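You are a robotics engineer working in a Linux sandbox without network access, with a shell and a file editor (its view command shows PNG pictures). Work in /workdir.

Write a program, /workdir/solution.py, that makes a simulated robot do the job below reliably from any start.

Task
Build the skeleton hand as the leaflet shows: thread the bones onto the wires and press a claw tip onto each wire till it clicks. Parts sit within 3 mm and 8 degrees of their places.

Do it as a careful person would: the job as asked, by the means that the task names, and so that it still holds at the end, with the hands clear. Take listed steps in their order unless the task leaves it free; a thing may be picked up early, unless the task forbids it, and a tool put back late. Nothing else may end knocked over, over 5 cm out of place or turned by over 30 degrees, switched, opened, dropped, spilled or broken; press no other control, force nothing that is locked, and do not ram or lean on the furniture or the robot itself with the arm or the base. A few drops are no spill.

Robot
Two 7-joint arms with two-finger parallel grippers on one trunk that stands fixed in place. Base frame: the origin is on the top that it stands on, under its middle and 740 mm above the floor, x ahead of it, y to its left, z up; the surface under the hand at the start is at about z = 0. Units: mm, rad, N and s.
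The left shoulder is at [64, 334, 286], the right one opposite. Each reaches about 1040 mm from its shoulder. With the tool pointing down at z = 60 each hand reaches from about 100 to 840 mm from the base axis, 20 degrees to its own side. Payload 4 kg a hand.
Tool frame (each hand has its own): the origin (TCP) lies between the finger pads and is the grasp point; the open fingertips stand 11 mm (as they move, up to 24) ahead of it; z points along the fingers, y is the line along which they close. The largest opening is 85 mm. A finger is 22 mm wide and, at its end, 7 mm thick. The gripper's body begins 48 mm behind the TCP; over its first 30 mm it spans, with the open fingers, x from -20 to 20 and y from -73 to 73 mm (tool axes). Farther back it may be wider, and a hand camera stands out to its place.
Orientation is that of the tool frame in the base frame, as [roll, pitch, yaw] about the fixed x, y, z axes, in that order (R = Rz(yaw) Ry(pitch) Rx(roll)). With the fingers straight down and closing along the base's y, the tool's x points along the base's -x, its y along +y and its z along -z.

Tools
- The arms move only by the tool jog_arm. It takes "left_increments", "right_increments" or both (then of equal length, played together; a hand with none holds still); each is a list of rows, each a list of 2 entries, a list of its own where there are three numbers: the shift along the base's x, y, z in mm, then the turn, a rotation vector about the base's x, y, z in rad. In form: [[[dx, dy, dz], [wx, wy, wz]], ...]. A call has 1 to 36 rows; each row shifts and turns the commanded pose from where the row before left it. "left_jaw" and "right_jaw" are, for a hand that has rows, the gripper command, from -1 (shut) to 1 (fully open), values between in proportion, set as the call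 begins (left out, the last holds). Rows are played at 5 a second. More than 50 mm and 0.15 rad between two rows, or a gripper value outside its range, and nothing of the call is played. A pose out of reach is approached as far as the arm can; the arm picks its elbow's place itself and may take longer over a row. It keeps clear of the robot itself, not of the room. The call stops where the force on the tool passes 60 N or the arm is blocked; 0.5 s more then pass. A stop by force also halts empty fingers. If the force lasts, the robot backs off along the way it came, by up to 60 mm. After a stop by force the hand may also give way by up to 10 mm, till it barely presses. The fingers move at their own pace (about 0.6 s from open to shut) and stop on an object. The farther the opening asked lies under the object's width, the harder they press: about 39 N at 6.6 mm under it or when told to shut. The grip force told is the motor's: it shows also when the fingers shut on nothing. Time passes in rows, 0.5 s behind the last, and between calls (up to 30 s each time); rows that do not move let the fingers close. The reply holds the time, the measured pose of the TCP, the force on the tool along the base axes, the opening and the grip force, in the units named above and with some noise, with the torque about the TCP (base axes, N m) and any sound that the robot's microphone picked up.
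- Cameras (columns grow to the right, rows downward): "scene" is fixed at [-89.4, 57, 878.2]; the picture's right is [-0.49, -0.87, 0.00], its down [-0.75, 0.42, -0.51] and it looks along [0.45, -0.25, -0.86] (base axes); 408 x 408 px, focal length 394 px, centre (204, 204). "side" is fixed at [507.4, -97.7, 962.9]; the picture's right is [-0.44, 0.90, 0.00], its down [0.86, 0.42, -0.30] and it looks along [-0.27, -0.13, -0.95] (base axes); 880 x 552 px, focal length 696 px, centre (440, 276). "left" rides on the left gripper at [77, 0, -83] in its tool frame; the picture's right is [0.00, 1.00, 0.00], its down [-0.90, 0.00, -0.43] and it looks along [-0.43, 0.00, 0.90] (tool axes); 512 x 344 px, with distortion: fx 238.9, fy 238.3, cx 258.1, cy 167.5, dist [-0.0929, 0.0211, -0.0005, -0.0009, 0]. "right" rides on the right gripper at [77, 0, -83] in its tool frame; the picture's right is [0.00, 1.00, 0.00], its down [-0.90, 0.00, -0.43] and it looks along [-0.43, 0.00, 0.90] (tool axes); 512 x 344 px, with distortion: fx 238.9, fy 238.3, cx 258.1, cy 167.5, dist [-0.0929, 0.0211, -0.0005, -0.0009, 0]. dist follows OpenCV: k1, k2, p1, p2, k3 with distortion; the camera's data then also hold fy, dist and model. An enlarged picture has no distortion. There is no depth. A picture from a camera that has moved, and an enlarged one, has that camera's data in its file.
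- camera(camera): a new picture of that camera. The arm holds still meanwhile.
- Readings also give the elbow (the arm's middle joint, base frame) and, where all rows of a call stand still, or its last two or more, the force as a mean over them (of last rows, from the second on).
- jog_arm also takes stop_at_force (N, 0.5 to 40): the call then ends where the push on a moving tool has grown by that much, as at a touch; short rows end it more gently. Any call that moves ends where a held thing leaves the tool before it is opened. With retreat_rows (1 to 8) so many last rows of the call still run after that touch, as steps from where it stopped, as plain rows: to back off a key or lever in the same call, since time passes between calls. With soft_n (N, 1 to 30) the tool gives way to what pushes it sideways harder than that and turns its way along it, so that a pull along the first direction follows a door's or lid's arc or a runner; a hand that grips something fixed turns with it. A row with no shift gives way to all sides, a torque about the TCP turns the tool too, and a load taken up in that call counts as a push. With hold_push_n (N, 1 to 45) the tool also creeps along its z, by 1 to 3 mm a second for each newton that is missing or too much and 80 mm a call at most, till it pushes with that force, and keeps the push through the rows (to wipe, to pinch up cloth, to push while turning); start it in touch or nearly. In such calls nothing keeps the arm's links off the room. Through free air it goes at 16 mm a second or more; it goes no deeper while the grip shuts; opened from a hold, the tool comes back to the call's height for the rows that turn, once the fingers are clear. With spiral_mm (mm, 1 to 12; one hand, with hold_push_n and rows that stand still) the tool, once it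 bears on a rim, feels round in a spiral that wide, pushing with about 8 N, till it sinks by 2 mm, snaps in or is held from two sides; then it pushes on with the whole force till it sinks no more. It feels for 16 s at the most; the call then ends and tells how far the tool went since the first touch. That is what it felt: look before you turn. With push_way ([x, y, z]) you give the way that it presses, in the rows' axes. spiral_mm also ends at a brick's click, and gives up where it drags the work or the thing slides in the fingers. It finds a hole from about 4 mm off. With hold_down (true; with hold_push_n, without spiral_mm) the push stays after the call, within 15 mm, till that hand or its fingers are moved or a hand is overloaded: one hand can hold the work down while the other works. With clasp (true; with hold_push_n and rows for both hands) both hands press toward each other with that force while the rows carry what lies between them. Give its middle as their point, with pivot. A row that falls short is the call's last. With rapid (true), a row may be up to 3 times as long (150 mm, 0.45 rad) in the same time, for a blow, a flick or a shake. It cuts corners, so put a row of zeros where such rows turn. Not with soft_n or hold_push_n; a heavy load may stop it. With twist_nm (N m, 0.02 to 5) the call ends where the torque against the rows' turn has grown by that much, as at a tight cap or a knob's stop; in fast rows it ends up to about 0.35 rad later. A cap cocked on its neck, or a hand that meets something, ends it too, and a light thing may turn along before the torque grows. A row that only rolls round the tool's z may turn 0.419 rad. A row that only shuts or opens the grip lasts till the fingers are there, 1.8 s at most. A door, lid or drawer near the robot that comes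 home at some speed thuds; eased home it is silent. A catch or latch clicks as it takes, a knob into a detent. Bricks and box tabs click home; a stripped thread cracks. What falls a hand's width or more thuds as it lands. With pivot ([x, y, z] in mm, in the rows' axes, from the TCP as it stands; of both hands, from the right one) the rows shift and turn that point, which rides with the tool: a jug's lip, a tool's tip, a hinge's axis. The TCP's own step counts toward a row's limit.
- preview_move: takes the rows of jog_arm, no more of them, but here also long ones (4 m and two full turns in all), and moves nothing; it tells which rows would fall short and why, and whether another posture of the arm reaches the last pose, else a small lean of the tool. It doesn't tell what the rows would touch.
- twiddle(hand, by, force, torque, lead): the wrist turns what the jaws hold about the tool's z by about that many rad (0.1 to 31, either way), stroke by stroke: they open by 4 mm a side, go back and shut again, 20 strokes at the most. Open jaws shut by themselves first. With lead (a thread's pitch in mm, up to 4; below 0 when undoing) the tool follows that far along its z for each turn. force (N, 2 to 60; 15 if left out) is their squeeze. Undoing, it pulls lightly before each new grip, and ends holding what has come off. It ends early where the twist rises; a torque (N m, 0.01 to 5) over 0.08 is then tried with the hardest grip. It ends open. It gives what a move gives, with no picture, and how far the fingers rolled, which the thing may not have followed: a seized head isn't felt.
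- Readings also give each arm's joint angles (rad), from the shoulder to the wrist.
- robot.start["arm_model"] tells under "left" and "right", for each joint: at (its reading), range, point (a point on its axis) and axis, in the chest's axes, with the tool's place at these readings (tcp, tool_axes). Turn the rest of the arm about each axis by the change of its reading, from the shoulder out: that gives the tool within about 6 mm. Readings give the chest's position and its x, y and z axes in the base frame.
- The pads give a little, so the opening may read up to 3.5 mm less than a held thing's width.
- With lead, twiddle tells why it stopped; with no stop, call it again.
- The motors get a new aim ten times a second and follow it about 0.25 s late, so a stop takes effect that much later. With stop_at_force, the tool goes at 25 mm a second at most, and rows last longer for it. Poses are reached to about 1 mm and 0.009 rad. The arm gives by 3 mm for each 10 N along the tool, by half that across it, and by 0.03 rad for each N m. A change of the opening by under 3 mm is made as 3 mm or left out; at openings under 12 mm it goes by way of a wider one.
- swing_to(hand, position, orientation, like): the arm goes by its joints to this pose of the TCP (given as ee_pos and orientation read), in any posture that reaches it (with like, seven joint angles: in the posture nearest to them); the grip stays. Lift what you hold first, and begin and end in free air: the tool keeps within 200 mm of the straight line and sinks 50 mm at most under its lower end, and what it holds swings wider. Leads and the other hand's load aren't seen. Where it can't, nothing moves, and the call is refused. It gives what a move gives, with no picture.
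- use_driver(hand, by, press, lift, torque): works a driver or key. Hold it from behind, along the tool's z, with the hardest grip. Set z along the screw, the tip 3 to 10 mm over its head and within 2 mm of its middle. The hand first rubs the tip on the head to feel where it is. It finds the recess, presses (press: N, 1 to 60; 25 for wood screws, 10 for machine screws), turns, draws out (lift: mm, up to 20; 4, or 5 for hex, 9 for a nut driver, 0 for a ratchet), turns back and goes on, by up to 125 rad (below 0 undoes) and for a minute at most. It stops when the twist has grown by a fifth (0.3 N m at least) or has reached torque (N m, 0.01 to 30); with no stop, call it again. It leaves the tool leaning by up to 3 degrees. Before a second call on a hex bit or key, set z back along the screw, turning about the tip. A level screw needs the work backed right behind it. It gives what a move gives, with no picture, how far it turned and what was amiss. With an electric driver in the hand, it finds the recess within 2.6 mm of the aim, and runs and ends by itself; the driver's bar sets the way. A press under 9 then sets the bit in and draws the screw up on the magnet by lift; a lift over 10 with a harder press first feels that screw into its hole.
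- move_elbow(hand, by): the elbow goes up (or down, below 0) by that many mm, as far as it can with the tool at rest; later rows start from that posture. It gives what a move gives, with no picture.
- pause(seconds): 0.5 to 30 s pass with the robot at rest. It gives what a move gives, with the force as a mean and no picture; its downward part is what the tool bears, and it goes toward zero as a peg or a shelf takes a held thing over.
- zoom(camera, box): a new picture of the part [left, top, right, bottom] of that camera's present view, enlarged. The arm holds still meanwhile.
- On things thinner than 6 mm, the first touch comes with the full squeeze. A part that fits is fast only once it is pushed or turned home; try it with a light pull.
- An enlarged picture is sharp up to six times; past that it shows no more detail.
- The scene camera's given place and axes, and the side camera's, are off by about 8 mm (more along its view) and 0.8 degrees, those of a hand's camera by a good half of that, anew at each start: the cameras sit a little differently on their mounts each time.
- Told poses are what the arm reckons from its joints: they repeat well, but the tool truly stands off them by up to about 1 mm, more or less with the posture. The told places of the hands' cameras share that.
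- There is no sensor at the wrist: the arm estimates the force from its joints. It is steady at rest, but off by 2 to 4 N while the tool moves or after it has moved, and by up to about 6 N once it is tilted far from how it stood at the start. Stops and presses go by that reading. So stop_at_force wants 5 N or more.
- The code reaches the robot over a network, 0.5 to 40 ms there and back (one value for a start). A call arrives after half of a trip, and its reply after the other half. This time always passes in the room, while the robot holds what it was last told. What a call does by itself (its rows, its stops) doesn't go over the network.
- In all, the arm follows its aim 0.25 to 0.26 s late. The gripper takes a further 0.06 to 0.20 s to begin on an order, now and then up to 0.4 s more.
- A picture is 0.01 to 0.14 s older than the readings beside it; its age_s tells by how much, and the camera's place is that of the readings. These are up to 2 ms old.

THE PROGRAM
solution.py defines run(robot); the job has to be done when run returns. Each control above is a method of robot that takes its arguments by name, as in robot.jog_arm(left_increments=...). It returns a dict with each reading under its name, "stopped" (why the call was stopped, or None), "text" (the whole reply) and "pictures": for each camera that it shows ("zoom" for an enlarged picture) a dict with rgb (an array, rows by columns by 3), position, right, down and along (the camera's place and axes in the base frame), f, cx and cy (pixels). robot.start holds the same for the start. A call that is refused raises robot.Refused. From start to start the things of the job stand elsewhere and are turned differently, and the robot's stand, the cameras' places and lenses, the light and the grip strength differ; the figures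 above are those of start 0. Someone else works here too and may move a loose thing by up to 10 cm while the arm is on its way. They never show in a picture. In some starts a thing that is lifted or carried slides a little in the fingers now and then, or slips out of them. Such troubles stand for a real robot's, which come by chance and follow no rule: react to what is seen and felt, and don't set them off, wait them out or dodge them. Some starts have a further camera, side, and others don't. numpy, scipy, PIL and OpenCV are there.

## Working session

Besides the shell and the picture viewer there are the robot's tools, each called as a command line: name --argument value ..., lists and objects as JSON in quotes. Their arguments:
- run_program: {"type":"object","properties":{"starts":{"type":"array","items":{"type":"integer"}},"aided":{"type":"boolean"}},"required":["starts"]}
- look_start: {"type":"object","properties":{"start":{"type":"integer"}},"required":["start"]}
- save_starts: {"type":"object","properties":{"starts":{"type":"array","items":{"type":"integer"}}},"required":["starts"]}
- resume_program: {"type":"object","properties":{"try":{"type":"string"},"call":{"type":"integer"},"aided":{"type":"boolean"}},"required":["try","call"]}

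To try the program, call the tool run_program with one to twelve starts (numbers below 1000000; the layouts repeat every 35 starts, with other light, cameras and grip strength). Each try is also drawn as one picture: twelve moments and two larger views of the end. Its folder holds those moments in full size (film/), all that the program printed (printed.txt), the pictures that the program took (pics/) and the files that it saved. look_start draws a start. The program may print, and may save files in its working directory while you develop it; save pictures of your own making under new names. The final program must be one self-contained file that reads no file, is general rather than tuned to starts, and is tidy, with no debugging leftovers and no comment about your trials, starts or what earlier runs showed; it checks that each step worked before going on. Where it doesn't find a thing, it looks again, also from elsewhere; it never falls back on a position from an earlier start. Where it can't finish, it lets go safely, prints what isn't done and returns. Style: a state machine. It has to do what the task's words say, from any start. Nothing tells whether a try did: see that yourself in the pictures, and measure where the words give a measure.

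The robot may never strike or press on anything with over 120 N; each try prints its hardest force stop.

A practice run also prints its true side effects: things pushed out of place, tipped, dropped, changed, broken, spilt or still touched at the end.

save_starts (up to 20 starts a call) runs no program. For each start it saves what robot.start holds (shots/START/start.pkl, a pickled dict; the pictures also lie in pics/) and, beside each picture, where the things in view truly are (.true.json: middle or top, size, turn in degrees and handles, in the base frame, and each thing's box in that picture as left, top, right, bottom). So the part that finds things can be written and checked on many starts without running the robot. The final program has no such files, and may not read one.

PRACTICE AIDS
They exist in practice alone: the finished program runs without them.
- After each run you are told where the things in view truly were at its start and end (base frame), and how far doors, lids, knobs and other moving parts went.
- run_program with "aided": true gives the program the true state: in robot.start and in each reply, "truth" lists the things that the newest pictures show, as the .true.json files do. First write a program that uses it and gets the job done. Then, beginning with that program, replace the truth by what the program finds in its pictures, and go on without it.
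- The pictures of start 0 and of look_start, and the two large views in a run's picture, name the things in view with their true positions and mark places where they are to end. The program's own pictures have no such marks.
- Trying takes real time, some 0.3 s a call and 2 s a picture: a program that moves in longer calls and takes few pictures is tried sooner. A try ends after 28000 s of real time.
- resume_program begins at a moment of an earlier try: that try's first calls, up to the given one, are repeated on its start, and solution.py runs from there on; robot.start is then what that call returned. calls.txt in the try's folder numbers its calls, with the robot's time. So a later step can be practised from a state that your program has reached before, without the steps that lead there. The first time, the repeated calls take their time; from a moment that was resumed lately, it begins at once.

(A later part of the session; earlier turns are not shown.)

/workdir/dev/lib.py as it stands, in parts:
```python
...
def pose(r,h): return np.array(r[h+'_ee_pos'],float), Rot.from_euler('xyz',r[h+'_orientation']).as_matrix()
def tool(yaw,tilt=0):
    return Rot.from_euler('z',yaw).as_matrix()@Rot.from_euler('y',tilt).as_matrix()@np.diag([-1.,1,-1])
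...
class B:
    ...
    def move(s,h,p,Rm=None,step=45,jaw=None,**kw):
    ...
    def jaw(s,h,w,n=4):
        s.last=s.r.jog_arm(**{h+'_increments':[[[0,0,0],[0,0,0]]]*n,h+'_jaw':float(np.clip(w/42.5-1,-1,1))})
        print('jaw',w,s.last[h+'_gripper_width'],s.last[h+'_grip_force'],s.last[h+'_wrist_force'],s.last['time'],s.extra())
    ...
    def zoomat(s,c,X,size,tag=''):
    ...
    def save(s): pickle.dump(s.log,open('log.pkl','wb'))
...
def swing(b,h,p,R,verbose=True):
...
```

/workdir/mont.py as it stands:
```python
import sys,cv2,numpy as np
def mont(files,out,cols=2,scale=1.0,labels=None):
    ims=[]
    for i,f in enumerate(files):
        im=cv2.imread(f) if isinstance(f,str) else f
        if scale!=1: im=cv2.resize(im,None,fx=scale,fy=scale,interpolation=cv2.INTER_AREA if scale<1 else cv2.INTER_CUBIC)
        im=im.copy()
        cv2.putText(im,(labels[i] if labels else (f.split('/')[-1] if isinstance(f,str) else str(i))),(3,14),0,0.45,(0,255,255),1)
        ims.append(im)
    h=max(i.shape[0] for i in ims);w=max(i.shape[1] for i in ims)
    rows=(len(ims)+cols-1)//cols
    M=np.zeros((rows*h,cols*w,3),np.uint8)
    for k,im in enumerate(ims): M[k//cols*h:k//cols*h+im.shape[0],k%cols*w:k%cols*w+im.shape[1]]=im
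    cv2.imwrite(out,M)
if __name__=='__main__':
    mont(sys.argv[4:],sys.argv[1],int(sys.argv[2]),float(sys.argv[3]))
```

```bash
cd /workdir; sed -n 22,58p runs/008_start0/printed.txt | sed 's/ q \[[^]]*\]//' | cut -c1-170; python3 -c "
import pickle
from mont import mont
L=pickle.load(open('runs/008_start0/log.pkl','rb'))
import cv2
mont([cv2.resize(e['pic']['rgb'][:,:,::-1],(384,260)) for e in L],'v/a.png',4)"
```

```text
right [ 297.  -195.   163.5] -> [297.1, -194.7, 197.3] dR 0.003 stopped in row 1 (right hand): the force on the tool changed by as much as was asked; the commanded pose n
jaw 32 31.6 0.2 [1.7, -0.5, 2.4] 38.2 []
right [ 297 -195  280] -> [296.1, -194.7, 279.7] dR 0.002 None F [1.6, -1.2, 2.1] w 31.6 0.0 t 39.3 0.8 []
   T bony palm [297.0, -195.0, 87.0] -90.0 0 [0.0, 173.0]
   T long finger bone [296.0, -196.0, 115.0] 13.0 0 [94.0, 136.0]
   T short finger bone [297.0, -196.0, 150.0] -33.0 0 [136.0, 163.0]
right [406.1 -79.6 280. ] -> [404.4, -79.7, 279.6] dR 0.007 None F [1.1, -1.8, 1.3] w 31.6 0.0 t 42.8 2.2 []
right [406.1 -79.6  90. ] -> [404.2, -79.3, 89.9] dR 0.003 None F [1.9, -0.6, 1.8] w 31.6 0.0 t 44.3 1.2 []
right [406.1 -79.6  26.5] -> [404.2, -79.0, 26.2] dR 0.002 None F [-0.7, -1.1, 3.6] w 31.6 0.0 t 47.5 2.1 []
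jaw 0 18.5 38.4 [-0.4, -1.4, 3.1] 49.1 []
right [406.1 -79.6 280. ] -> [404.6, -78.5, 278.7] dR 0.003 None F [1.9, -1.4, 2.4] w 18.5 39.3 t 51.6 2.7 []
right [ 340. -560.  280.] -> [338.3, -558.9, 279.6] dR 0.007 None F [1.1, -1.2, 4.3] w 18.5 38.8 t 55.2 4.6 []
right [ 340. -560.   50.] -> [339.4, -560.5, 49.7] dR 0.006 None F [0.6, -2.7, 2.5] w 18.5 39.0 t 57.6 3.1 []
right [ 340. -560.   27.] -> [338.7, -560.3, 26.3] dR 0.006 None F [-0.2, -1.0, 2.7] w 18.5 38.9 t 59.9 2.5 []
jaw 34 34.4 0.0 [0.7, -1.1, 3.9] 61.4 []
right [ 340. -560.  200.] -> [338.3, -559.5, 199.5] dR 0.006 None F [0.1, 0.2, 3.6] w 33.9 0.2 t 62.9 1.2 []
   T claw tip [349.0, -554.0, 7.0] 72.0 106 [-10.0, 23.0]
swing right [ 355. -551.  175.] err [ 0.1  0.4 -0.1] 0.004 dq 3.67 qerr 0.058 fk [-0.4 -0.6 -0. ] 0.0015 ik 0.0000 dt 11.2 7.5 None []
right [ 390.1 -530.3   53.4] -> [390.0, -530.1, 51.9] dR 0.005 None F [-0.2, -2.3, -0.8] w 34.4 0.1 t 75.3 1.1 ['the right wrist leant on something, up to 8 N']
right [ 354.6 -550.8   24.7] -> [390.3, -530.0, 54.0] dR 0.003 stopped in row 1 (right hand): the arm was blocked (hand on something outside); the commanded pose is now t
jaw 0 0.0 29.3 [-1.1, -1.9, -0.7] 77.8 ['the right wrist leant on something, up to 10 N', 'stops so far: 1']
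right [ 354.6 -550.8  144.7] -> [354.5, -550.7, 144.5] dR 0.002 None F [-1.3, -2.7, -2.2] w 0.0 29.5 t 79.2 1.5 ['the right wrist leant on something, up to 8 N', 'stops s
swing right [ 355. -551.  146.] err [ 0.  -0.6 -0.4] 0.001 dq 2.92 qerr 0.004 fk [ 0.5  1.  -0.5] 0.0025 ik 0.0000 dt 9.3 7.4 None ['stops so far: 1']
right [ 354.9 -551.4   41.5] -> [354.5, -551.2, 41.2] dR 0.004 None F [1.6, -2.6, -0.6] w 0.0 28.6 t 89.8 1.2 ['stops so far: 1']
right [ 354.9 -551.4   26.5] -> [355.6, -551.1, 39.9] dR 0.001 stopped in row 1 (right hand): the force on the tool changed by as much as was asked; the commanded pose no
   T claw tip [349.0, -554.0, 7.0] 73.0 104 [-8.0, 23.0]
jaw 34 33.9 0.0 [-0.6, -1.0, -1.4] 92.8 ['stops so far: 1']
right [ 385.5 -533.7   61.8] -> [385.0, -533.7, 60.9] dR 0.001 None F [-0.3, -2.4, 1.1] w 33.9 0.0 t 93.5 0.5 ['stops so far: 1']
right [ 354.9 -551.4  176.5] -> [355.2, -551.2, 175.9] dR 0.002 None F [-0.4, -3.1, 0.1] w 33.9 0.0 t 95.4 1.5 ['stops so far: 1']
   T claw tip [346.0, -547.0, 7.0] 100.0 106 [-10.0, 23.0]
swing right [ 346. -547.  150.] err [ 0.6 -0.2  0.2] 0.001 dq 1.27 qerr 0.006 fk [-0.2  0.2 -0.5] 0.0030 ik 0.0000 dt 4.4 2.7 None ['stops so far: 1']
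right [ 346. -547.   70.] -> [346.7, -547.0, 69.7] dR 0.003 None F [-0.1, -1.9, 1.6] w 33.9 0.0 t 100.8 0.8 ['stops so far: 1']
right [ 346.  -547.    28.3] -> [346.7, -547.9, 28.3] dR 0.002 None F [2.3, 0.1, 3.2] w 33.9 0.1 t 103.7 2.1 ['stops so far: 1']
jaw 0 19.6 38.2 [-4.7, -1.5, 20.6] 105.3 ['stops so far: 1']
right [ 346. -547.  280.] -> [346.0, -547.2, 164.2] dR 0.003 stopped in row 4 (right hand): the held thing left the tool; the commanded pose is now the measured one F [0.
right [ 297 -195  240] -> [296.8, -194.5, 239.8] dR 0.004 None F [2.1, -0.5, 0.7] w 0.0 31.4 t 108.9 2.2 ['stops so far: 1']
right [ 297 -195  206] -> [297.2, -195.5, 205.4] dR 0.004 None F [1.1, -0.7, 1.9] w 0.0 31.7 t 109.6 0.6 ['stops so far: 1']
```

View /workdir/v/a.png

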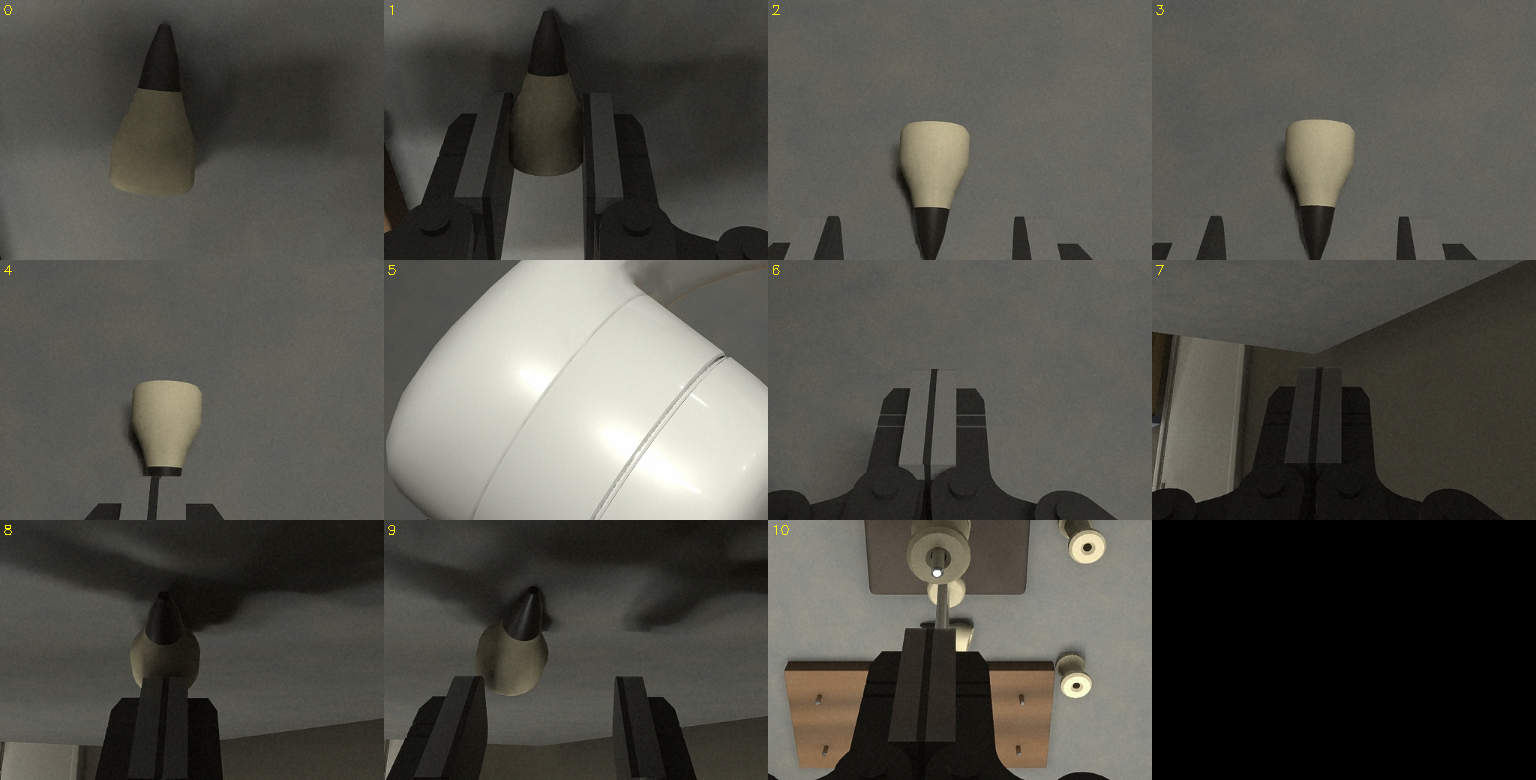

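```bash
cd /workdir; grep -n -E " (49|51|55)\.[0-9] s" runs/008_start0/calls.txt; cat > solution.py <<'E'
import sys; sys.path.insert(0,'/workdir/dev')
from lib import *
def truth(b,near,cam='side'):
    r=b.r.camera(camera=cam); o=None
    for t in r['truth']:
        if np.linalg.norm(np.array(t['centre'][:2])-near[:2])<40: print('   T',t['name'],t['centre'],t['yaw'],t['tilt'],t['foot_top_z']); o=np.array(t['centre'])
    return o
rad=np.radians
def settle(b,h,p,R):
    for i in range(3):
        b.cmd[h]=pose(b.last,h); b.move(h,p,R)
def run(robot):
    st=pickle.load(open('/workdir/shots/0/start.pkl','rb')); print(list(robot.start))
    robot.start.setdefault('arm_model',st['arm_model']); robot.start['pictures']=st['pictures']
    b=B(robot); h='right'; W=np.array([297,-195.,173.5])
    az=rad(-40); S=np.array([340,-560,0.]); a=np.array([np.cos(az),np.sin(az),0])
    b.move(h,S+[0,0,280],tool(az+np.pi)); b.move(h,S+[0,0,50]); b.move(h,S+[0,0,27],stop_at_force=8); b.jaw(h,34); b.move(h,S+[0,0,200]); C=truth(b,S,h)
    A=C+14*(-a*np.cos(rad(16))+[0,0,np.sin(rad(16))]); A[2]=10.8
    R=tool(az,rad(55)); P=A-24.3*R[:,2]
    swing(b,h,P+[0,0,150],R); b.move(h,P-50*R[:,2]); b.zoomat(h,A,70); b.move(h,P,stop_at_force=8); b.zoomat(h,A,70); b.jaw(h,0); b.zoomat(h,A,70)
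    b.move(h,P+[0,0,120]); b.zoomat(h,A+[0,0,120],70)
    R=tool(az+np.pi,rad(-45)); A=S+[0,0,7.8+1.5]; P=A-24.3*R[:,2]
    swing(b,h,P+[0,0,120],R);  b.zoomat(h,A+[0,0,120],70); b.move(h,P+[0,0,15]); b.move(h,P,stop_at_force=8); b.zoomat(h,A,70); truth(b,S,h); b.jaw(h,34); b.zoomat(h,A,70); 
    b.move(h,P-50*R[:,2]); b.move(h,P+[0,0,150]); C=truth(b,S,h); X=list(C[:2])
    swing(b,h,X+[150],tool(np.pi/2)); b.move(h,X+[70]); b.move(h,X+[28.3],stop_at_force=8); b.jaw(h,0)
    b.move(h,X+[280]); b.move(h,[297,-195,240]); b.zoomat(h,[297,-195,215],60)
    b.move(h,[297,-195,206]); settle(b,h,[297,-195.3,204],None)
    b.move(h,[297,-195.3,185],step=2,stop_at_force=8); truth(b,W)
    b.save()
E
```

```text
29:29 49.1 s jog_arm
30:30 49.1 s zoom
31:31 51.6 s jog_arm
32:32 55.2 s jog_arm
```

resume_program --try "008_start0" --call 31 --aided true

```text
start 0: the program crashed; ended at 88 s after 26 calls; force stops 0; side effects: none; picture: runs/009_start0/film.png
truly, at the start (base frame, mm): bony palm middle [297.0, -195.0, 87.0], turned -90.0 degrees; long finger bone middle [217.0, -144.0, 21.0], turned -39.0 degrees; long finger bone middle [207.0, -332.0, 21.0], turned 56.0 degrees; long finger bone middle [415.0, -210.0, 21.0], turned 117.0 degrees; long finger bone middle [340.0, -323.0, 21.0], turned 40.0 degrees; long finger bone middle [380.0, -258.0, 21.0], turned 156.0 degrees; short finger bone middle [210.0, -34.0, 14.0], turned -168.0 degrees; short finger bone middle [199.0, -236.0, 14.0], turned -9.0 degrees; short finger bone middle [454.0, -101.0, 14.0], turned -85.0 degrees; short finger bone middle [222.0, -405.0, 14.0], turned 158.0 degrees; claw tip middle [417.0, -81.0, 7.0], turned 30.0 degrees; claw tip middle [434.0, -169.0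, 7.0], turned -82.0 degrees; claw tip middle [299.0, -65.0, 7.0], turned -112.0 degrees; claw tip middle [497.0, -487.0, 7.0], turned -11.0 degrees; claw tip middle [170.0, -394.0, 7.0], turned -159.0 degrees; drying board middle [347.0, -395.0, 10.0], turned -90.0 degrees
truly, at the end (base frame, mm): bony palm middle [297.0, -195.0, 87.0], turned -90.0 degrees; long finger bone middle [217.0, -144.0, 21.0], turned -39.0 degrees; long finger bone middle [207.0, -332.0, 21.0], turned 56.0 degrees; long finger bone middle [415.0, -210.0, 21.0], turned 117.0 degrees; long finger bone middle [296.0, -196.0, 115.0], turned 13.0 degrees; long finger bone middle [380.0, -258.0, 21.0], turned 156.0 degrees; short finger bone middle [210.0, -34.0, 14.0], turned -168.0 degrees; short finger bone middle [199.0, -236.0, 14.0], turned -9.0 degrees; short finger bone middle [297.0, -196.0, 150.0], turned -33.0 degrees; short finger bone middle [222.0, -405.0, 14.0], turned 158.0 degrees; claw tip middle [269.0, -531.0, 7.0], turned -150.0 degrees; claw tip middle [434.0, -169.0, 7.0], turned -82.0 degrees; claw tip middle [299.0, -65.0, 7.0], turned -112.0 degrees; claw tip middle [497.0, -487.0, 7.0], turned -11.0 degrees; claw tip middle [170.0, -394.0, 7.0], turned -159.0 degrees; drying board middle [347.0, -395.0, 10.0], turned -90.0 degrees
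(forearm on something outside); the commanded pose is now the measured one']
right [ 353.2 -571.    41.5] -> [356.6, -567.5, 87.1] dR 3.023 stopped in row 3 (right hand): the arm was blocked; the commanded pose is now the measured one F [-0.8, -0.5, 1.9] w 18.5 38.9 q [-0.946, 1.105, -0.403, 1.192, 0.141, 1.728, 2.82] t 83.1 1.3 ['the right forearm leant on something, up to 40 N', 'stops so far: 3', 'stopped in row 3 (right hand): the arm was blocked; the commanded pose is now the measured one']
right [ 353.2 -571.    26.5] -> [356.6, -566.5, 63.4] dR 0.009 stopped in row 2 (right hand): the arm was blocked (forearm on something outside); the commanded pose is now the measured one F [0.8, -1.8, 0.3] w 18.5 38.8 q [-0.944, 1.148, -0.401, 1.189, 0.152, 1.695, 2.831] t 85.0 2.2 ['the right forearm leant on something, up to 32 N', 'stops so far: 4', 'stopped in row 2 (right hand): the arm was blocked (forearm on something outside); the commanded pose is now the measured one']
   T claw tip [353.0, -563.0, 43.0] 4.0 100 [28.0, 57.0]
jaw 34 33.9 0.0 [1.1, -1.8, -0.6] 86.6 ['the right forearm leant on something, up to 14 N', 'stops so far: 4']
right [ 380.2 -593.8   61.8] -> [357.4, -566.5, 62.4] dR 0.004 stopped in row 1 (right hand): the arm was blocked; the commanded pose is now the measured one F [0.0, -2.0, 2.3] w 33.9 0.0 q [-0.942, 1.15, -0.401, 1.185, 0.154, 1.696, 2.833] t 87.4 0.6 ['the right forearm leant on something, up to 24 N', 'stops so far: 5', 'stopped in row 1 (right hand): the arm was blocked; the commanded pose is now the measured one']
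right [ 353.2 -571.   176.5] -> [354.5, -566.4, 85.6] dR 0.007 stopped in row 2 (right hand): the arm was blocked; the commanded pose is now the measured one F [-0.3, -0.8, 2.4] w 33.9 0.0 q [-0.948, 1.114, -0.408, 1.192, 0.147, 1.733, 2.826] t 88.4 0.8 ['the right forearm leant on something, up to 50 N', 'stops so far: 6', 'stopped in row 2 (right hand): the arm was blocked; the commanded pose is now the measured one']
Traceback (most recent call last):
  File "solution.py", line 24, in run
    b.move(h,P-50*R[:,2]); b.move(h,P+[0,0,150]); C=truth(b,S,h); X=list(C[:2])
                                                                         ~^^^^
TypeError: 'NoneType' object is not subscriptable
```

```bash
cd /workdir; head -22 runs/009_start0/printed.txt | cut -c1-330; python3 -c "
import pickle,glob
from mont import mont
import cv2
mont([cv2.resize(cv2.imread(f),(384,260)) for f in sorted(glob.glob('runs/009_start0/pics/*zoom.png'))]+[cv2.resize(cv2.imread(f),(384,260)) for f in sorted(glob.glob('runs/009_start0/film/*.png'))[-4:]],'v/a.png',4)"
```

```text
['stopped', 'text', 'time', 'left_ee_pos', 'left_orientation', 'left_wrist_force', 'left_wrist_torque', 'left_gripper_width', 'left_grip_force', 'left_joint angles', 'left_elbow', 'right_ee_pos', 'right_orientation', 'right_wrist_force', 'right_wrist_torque', 'right_gripper_width', 'right_grip_force', 'right_joint angles', 'righ
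right [ 340. -560.  280.] -> [340.5, -560.4, 280.9] dR 0.003 None F [1.7, -1.2, 3.6] w 18.5 38.9 q [-0.668, 0.162, 0.024, 1.77, -0.002, 1.21, -0.007] t 55.1 4.3 []
right [ 340. -560.   50.] -> [340.0, -560.1, 50.8] dR 0.003 None F [0.8, -1.7, 2.3] w 18.5 38.5 q [-0.67, 0.559, 0.028, 2.126, -0.031, 0.456, 0.023] t 56.8 2.2 []
right [ 340. -560.   27.] -> [339.6, -561.2, 27.6] dR 0.003 None F [-0.2, -0.2, 4.4] w 18.5 39.2 q [-0.677, 0.618, 0.023, 2.138, -0.035, 0.384, 0.03] t 59.0 2.1 []
jaw 34 34.4 0.0 [-0.2, -0.3, 4.4] 60.5 []
right [ 340. -560.  200.] -> [339.3, -561.0, 200.7] dR 0.005 None F [1.9, -2.1, 1.9] w 34.4 0.2 q [-0.653, 0.253, 0.051, 1.939, -0.014, 0.946, 0.01] t 61.9 0.9 []
   T claw tip [350.0, -571.0, 7.0] 2.0 106 [-10.0, 23.0]
swing right [ 355. -575.  175.] err [-0.3 -0.2  0.1] 0.004 dq 2.94 qerr 0.105 fk [ 0.  -0.1 -0.5] 0.0012 ik 0.1575 dt 9.2 5.2 None []
right [ 386.3 -601.5   53.4] -> [372.2, -584.0, 121.1] dR 0.011 stopped in row 3 (right hand): the arm was blocked (forearm on something outside); the commanded pose is now the measured one F [1.1, -1.6, 1.6] w 33.9 0.1 q [-0.833, 1.194, -0.384, 0.93, 0.215, 2.028, 2.943] t 72.1 0.9 ['the right forearm leant on something, up to 
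right [ 354.9 -575.1   24.7] -> [354.8, -575.2, 26.6] dR 0.004 None F [1.8, -0.3, 0.8] w 33.9 0.0 q [-0.848, 1.306, -0.375, 1.016, 0.253, 1.834, 2.943] t 76.7 3.0 ['the right forearm leant on something, up to 9 N', 'stops so far: 1']
jaw 0 18.5 38.8 [1.8, -0.3, 0.8] 78.5 ['stops so far: 1']
right [ 354.9 -575.1  144.7] -> [354.7, -575.9, 147.1] dR 0.007 None F [-1.0, 0.5, -1.3] w 18.5 38.9 q [-0.867, 1.112, -0.414, 1.038, 0.213, 2.004, 2.923] t 79.6 1.5 ['stops so far: 1']
swing right [ 353. -571.  146.] err [ 2.5  2.8 -1.7] 3.018 dq 2.81 qerr 2.694 fk [ 0.3  0.2 -0.5] 0.0008 ik 0.0000 dt 2.3 3.1 stopped (right hand): the arm was blocked (forearm on something outside); the commanded pose is now the measured one ['the right forearm leant on something, up to 24 N', 'stops so far: 2', 'stopped (right
right [ 353.2 -571.    41.5] -> [356.6, -567.5, 87.1] dR 3.023 stopped in row 3 (right hand): the arm was blocked; the commanded pose is now the measured one F [-0.8, -0.5, 1.9] w 18.5 38.9 q [-0.946, 1.105, -0.403, 1.192, 0.141, 1.728, 2.82] t 83.1 1.3 ['the right forearm leant on something, up to 40 N', 'stops so far: 3', 'sto
right [ 353.2 -571.    26.5] -> [356.6, -566.5, 63.4] dR 0.009 stopped in row 2 (right hand): the arm was blocked (forearm on something outside); the commanded pose is now the measured one F [0.8, -1.8, 0.3] w 18.5 38.8 q [-0.944, 1.148, -0.401, 1.189, 0.152, 1.695, 2.831] t 85.0 2.2 ['the right forearm leant on something, up to
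   T claw tip [353.0, -563.0, 43.0] 4.0 100 [28.0, 57.0]
jaw 34 33.9 0.0 [1.1, -1.8, -0.6] 86.6 ['the right forearm leant on something, up to 14 N', 'stops so far: 4']
right [ 380.2 -593.8   61.8] -> [357.4, -566.5, 62.4] dR 0.004 stopped in row 1 (right hand): the arm was blocked; the commanded pose is now the measured one F [0.0, -2.0, 2.3] w 33.9 0.0 q [-0.942, 1.15, -0.401, 1.185, 0.154, 1.696, 2.833] t 87.4 0.6 ['the right forearm leant on something, up to 24 N', 'stops so far: 5', 'stopp
right [ 353.2 -571.   176.5] -> [354.5, -566.4, 85.6] dR 0.007 stopped in row 2 (right hand): the arm was blocked; the commanded pose is now the measured one F [-0.3, -0.8, 2.4] w 33.9 0.0 q [-0.948, 1.114, -0.408, 1.192, 0.147, 1.733, 2.826] t 88.4 0.8 ['the right forearm leant on something, up to 50 N', 'stops so far: 6', 'sto
Traceback (most recent call last):
```

View /workdir/v/a.png

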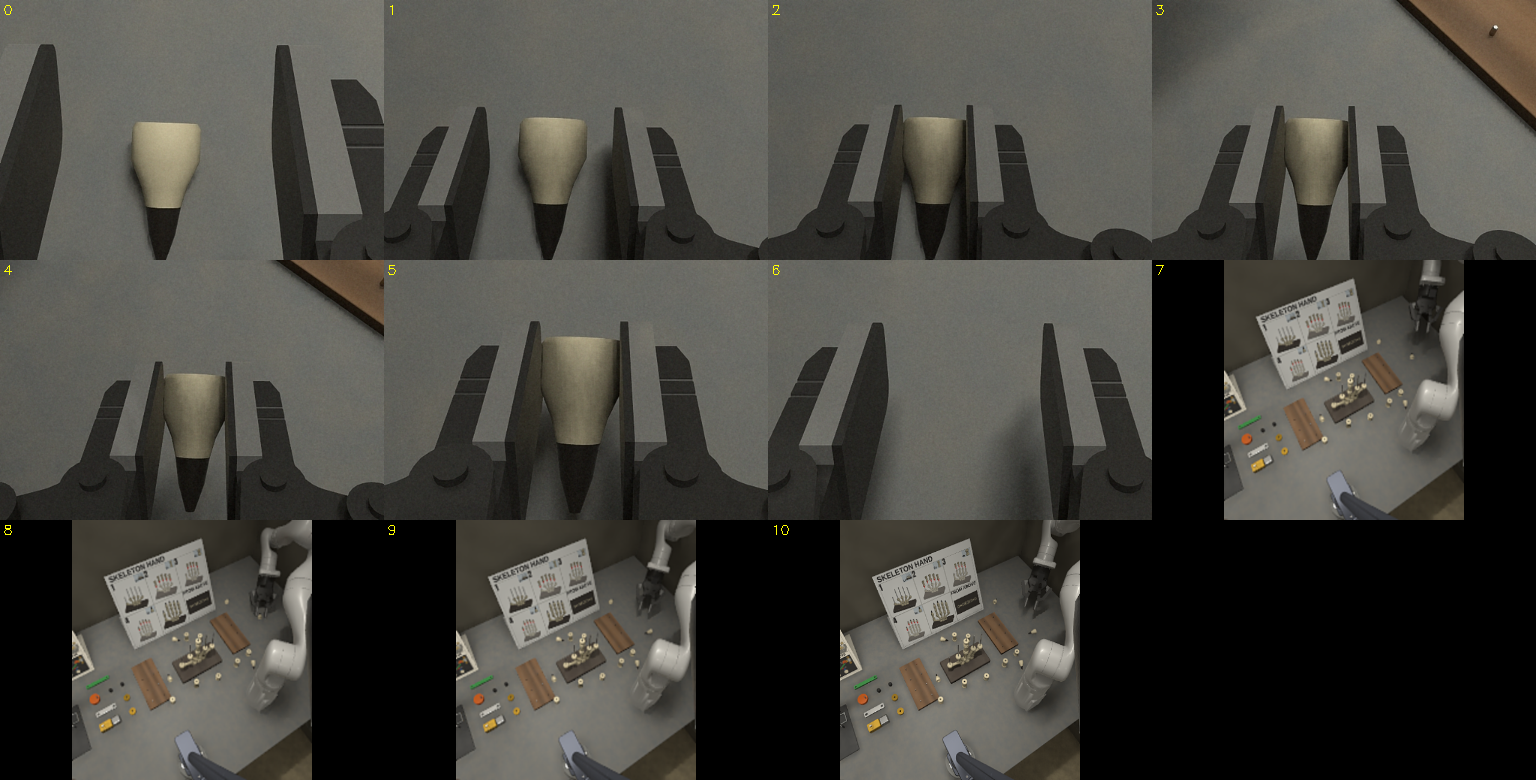

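```bash
cd /workdir; ls; ls dev runs; cat dev/lib.py; cat dev/kin.py
```

```text
c0.npy
dev
mont.py
pics
runs
shots
solution.py
start0
summ.py
t.py
v
dev:
__pycache__
ba.py
kin.py
lib.py
util.py

runs:
003_start0
004_start0
005_start8
006_start0
007_start0
008_start0
009_start0
import numpy as np, os, time, sys, pickle
from scipy.spatial.transform import Rotation as Rot
def pose(r,h): return np.array(r[h+'_ee_pos'],float), Rot.from_euler('xyz',r[h+'_orientation']).as_matrix()
def tool(yaw,tilt=0):
    return Rot.from_euler('z',yaw).as_matrix()@Rot.from_euler('y',tilt).as_matrix()@np.diag([-1.,1,-1])
CAM=np.array([77.,0,-83])
class B:
    def __init__(s,robot):
        s.r=robot; s.last=robot.start; s.log=[]
        s.cmd={h:pose(s.last,h) for h in('left','right')}
    def rows(s,h,p,Rm,step=45):
        p0,R0=s.cmd[h]
        d=np.array(p,float)-p0; w=Rot.from_matrix(Rm@R0.T).as_rotvec()
        n=max(1,int(np.ceil(max(np.linalg.norm(d)/step,np.linalg.norm(w)/0.14))))
        return [[list(d/n),list(w/n)]]*n
    def move(s,h,p,Rm=None,step=45,jaw=None,**kw):
        if Rm is None: Rm=s.cmd[h][1]
        rows=s.rows(h,p,Rm,step)
        t=time.time()
        if jaw is not None: kw[h+'_jaw']=jaw
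        s.last=s.r.jog_arm(**{h+'_increments':rows},**kw)
        s.cmd[h]=(np.array(p,float),Rm)
        pp,RR=pose(s.last,h)
        if np.linalg.norm(pp-p)>4 or s.last['stopped']: s.cmd[h]=(pp,RR)
        print(h,np.round(p,1),'->',s.last[h+'_ee_pos'],'dR %.3f'%Rot.from_matrix(RR@Rm.T).magnitude(),s.last['stopped'],'F',s.last[h+'_wrist_force'],'w',s.last[h+'_gripper_width'],s.last[h+'_grip_force'],'q',s.last[h+'_joint angles'],'t',s.last['time'],round(time.time()-t,1),s.extra())
        return s.last
    def extra(s):
        return [l for l in s.last['text'].split('\n') if not l.startswith(('left','right','time','chest','truth'))]
    def jaw(s,h,w,n=4):
        s.last=s.r.jog_arm(**{h+'_increments':[[[0,0,0],[0,0,0]]]*n,h+'_jaw':float(np.clip(w/42.5-1,-1,1))})
        print('jaw',w,s.last[h+'_gripper_width'],s.last[h+'_grip_force'],s.last[h+'_wrist_force'],s.last['time'],s.extra())
    def pic(s,c,tag=''):
        r=s.r.camera(camera=c); p=r['pictures'][c]; s.keep(r,p,tag,c); return p
    def keep(s,r,p,tag,c):
        s.log.append(dict(tag=tag,cam=c,pic=p,state={k:v for k,v in s.last.items() if k not in('pictures','text')},reply={k:v for k,v in r.items() if k not in('pictures','text')}))
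    def zoomat(s,c,X,size,tag=''):
        import cv2
        if c in('left','right'):
            p,R=pose(s.last,c); P=s.r.start['pictures'][c]
            Rc=R@np.array([[0,1,0],[-.903,0,-.43],[-.43,0,.903]]).T; o=p+R@CAM
        else:
            P=s.r.start['pictures'][c]; Rc=np.array([P['right'],P['down'],P['along']]).T; o=P['position']
        x=Rc.T@(np.array(X)-o); u=x[:2]/x[2]; 
        if 'dist' in P: r2=u@u; u=u*(1+P['dist'][0]*r2+P['dist'][1]*r2*r2)
        u=u*P['f']+[P['cx'],P['cy']]; H,W=P['rgb'].shape[:2]; hh=min(size/x[2]*P['f']/2,H/2); hw=hh*W/H
        u=np.clip(u,[hw,hh],[W-hw,H-hh])
        r=s.r.zoom(camera=c,box=[float(u[0]-hw),float(u[1]-hh),float(u[0]+hw),float(u[1]+hh)]); p=r['pictures']['zoom']; s.keep(r,p,tag,c); return p
    def save(s): pickle.dump(s.log,open('log.pkl','wb'))
RC=np.array([[0,1,0],[-.903,0,-.43],[-.43,0,.903]]).T
def lookat(X,yaw,tilt,dist,up=0.0):
    R=tool(yaw,tilt); Rc=R@RC
    d=Rc@np.array([0,-up,1.]); d/=np.linalg.norm(d)
    return np.array(X)-dist*d-R@CAM,R
from kin import Chain
def swing(b,h,p,R,verbose=True):
    ch=Chain(b.r.start,h); q0=np.array(b.last[h+'_joint angles']); sg=1 if h=='left' else -1
    seeds=[q0]+[np.r_[np.arctan2(p[1]-330*sg,p[0]-60)*-1,0.4,0,1.4,0,1.3,a] for a in(-2,0,2)]
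    q,e=ch.ik(np.array(p,float),R,seeds); c=np.abs(q-q0).sum(1)*.2+np.abs(q[:,2])+1e3*e; k=np.argmin(c); q=q[k]
    t=time.time(); t0=b.last['time']
    try: b.last=b.r.swing_to(hand=h,position=[float(v) for v in p],orientation=[float(v) for v in Rot.from_matrix(R).as_euler('xyz')],like=[float(v) for v in q])
    except b.r.Refused as ex: print('REFUSED',p,q.round(2),e[k],ex); return False
    pp,RR=pose(b.last,h); b.cmd[h]=(np.array(p,float),R); qa=np.array(b.last[h+'_joint angles']); x,M,_,_=ch.fk(qa)
    if verbose: print('swing',h,np.round(p),'err',(pp-p).round(1),'%.3f'%Rot.from_matrix(RR@R.T).magnitude(),'dq %.2f'%np.abs(q-q0).max(),'qerr %.3f'%np.abs(qa-q).max(),'fk',(x[0]-pp).round(1),'%.4f'%Rot.from_matrix(RR@M[0].T).magnitude(),'ik %.4f'%e[k],'dt %.1f'%(b.last['time']-t0),round(time.time()-t,1),b.last['stopped'],b.extra())
    return True
def tiles(b,h,tag):
    b.pic(h,tag+' full')
    for box in ([0,0,256,172],[256,0,512,172],[0,150,256,322],[256,150,512,322],[128,70,384,242]):
        r=b.r.zoom(camera=h,box=box); b.keep(r,r['pictures']['zoom'],tag,h)
import numpy as np
from scipy.spatial.transform import Rotation as Rot
class Chain:
    def __init__(s,start,h):
        m=start['arm_model'][h]; A=np.array(start['chest axes']).T; c=np.array(start['chest position'])
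        s.at=np.array(m['at']); s.lo,s.hi=np.array(m['range']).T
        s.pt=np.array(m['point'])@A.T+c; ax=np.array(m['axis'])@A.T; s.ax=ax/np.linalg.norm(ax,axis=1,keepdims=True)
        s.tcp=A@m['tcp']+c; s.R0=Rot.from_matrix(A@np.array(m['tool_axes']).T).as_matrix()
        s.K=np.array([np.cross(np.eye(3),a) for a in s.ax]); s.K2=s.K@s.K
    def fk(s,q):
        q=np.atleast_2d(q); n=len(q); R=np.tile(np.eye(3),(n,1,1)); t=np.zeros((n,3)); P=np.empty((n,7,3)); A=np.empty((n,7,3))
        d=q-s.at; sn=np.sin(d)[:,:,None,None]; cs=np.cos(d)[:,:,None,None]
        E=np.eye(3)+sn*s.K+(1-cs)*s.K2
        for j in range(7):
            P[:,j]=R@s.pt[j]+t; A[:,j]=R@s.ax[j]
            R=R@E[:,j]; t=P[:,j]-R@s.pt[j]
        return R@s.tcp+t,R@s.R0,P,A
    def ik(s,p,R,q,it=40,margin=0.1):
        q=np.array(np.atleast_2d(q),float)
        for _ in range(it):
            x,M,P,A=s.fk(q)
            e=np.hstack([(p-x)/300,Rot.from_matrix(R@M.transpose(0,2,1)).as_rotvec()])
            J=np.concatenate([np.cross(A,x[:,None]-P)/300,A],2).transpose(0,2,1)
            dq=(J.transpose(0,2,1)@np.linalg.solve(J@J.transpose(0,2,1)+1e-3*np.eye(6),e[...,None]))[...,0]
            dq*=np.minimum(1,0.4/np.maximum(np.abs(dq).max(1,keepdims=True),1e-9))
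            q=np.clip(q+dq,s.lo+margin,s.hi-margin)
        return q,np.linalg.norm(e,axis=1)
```

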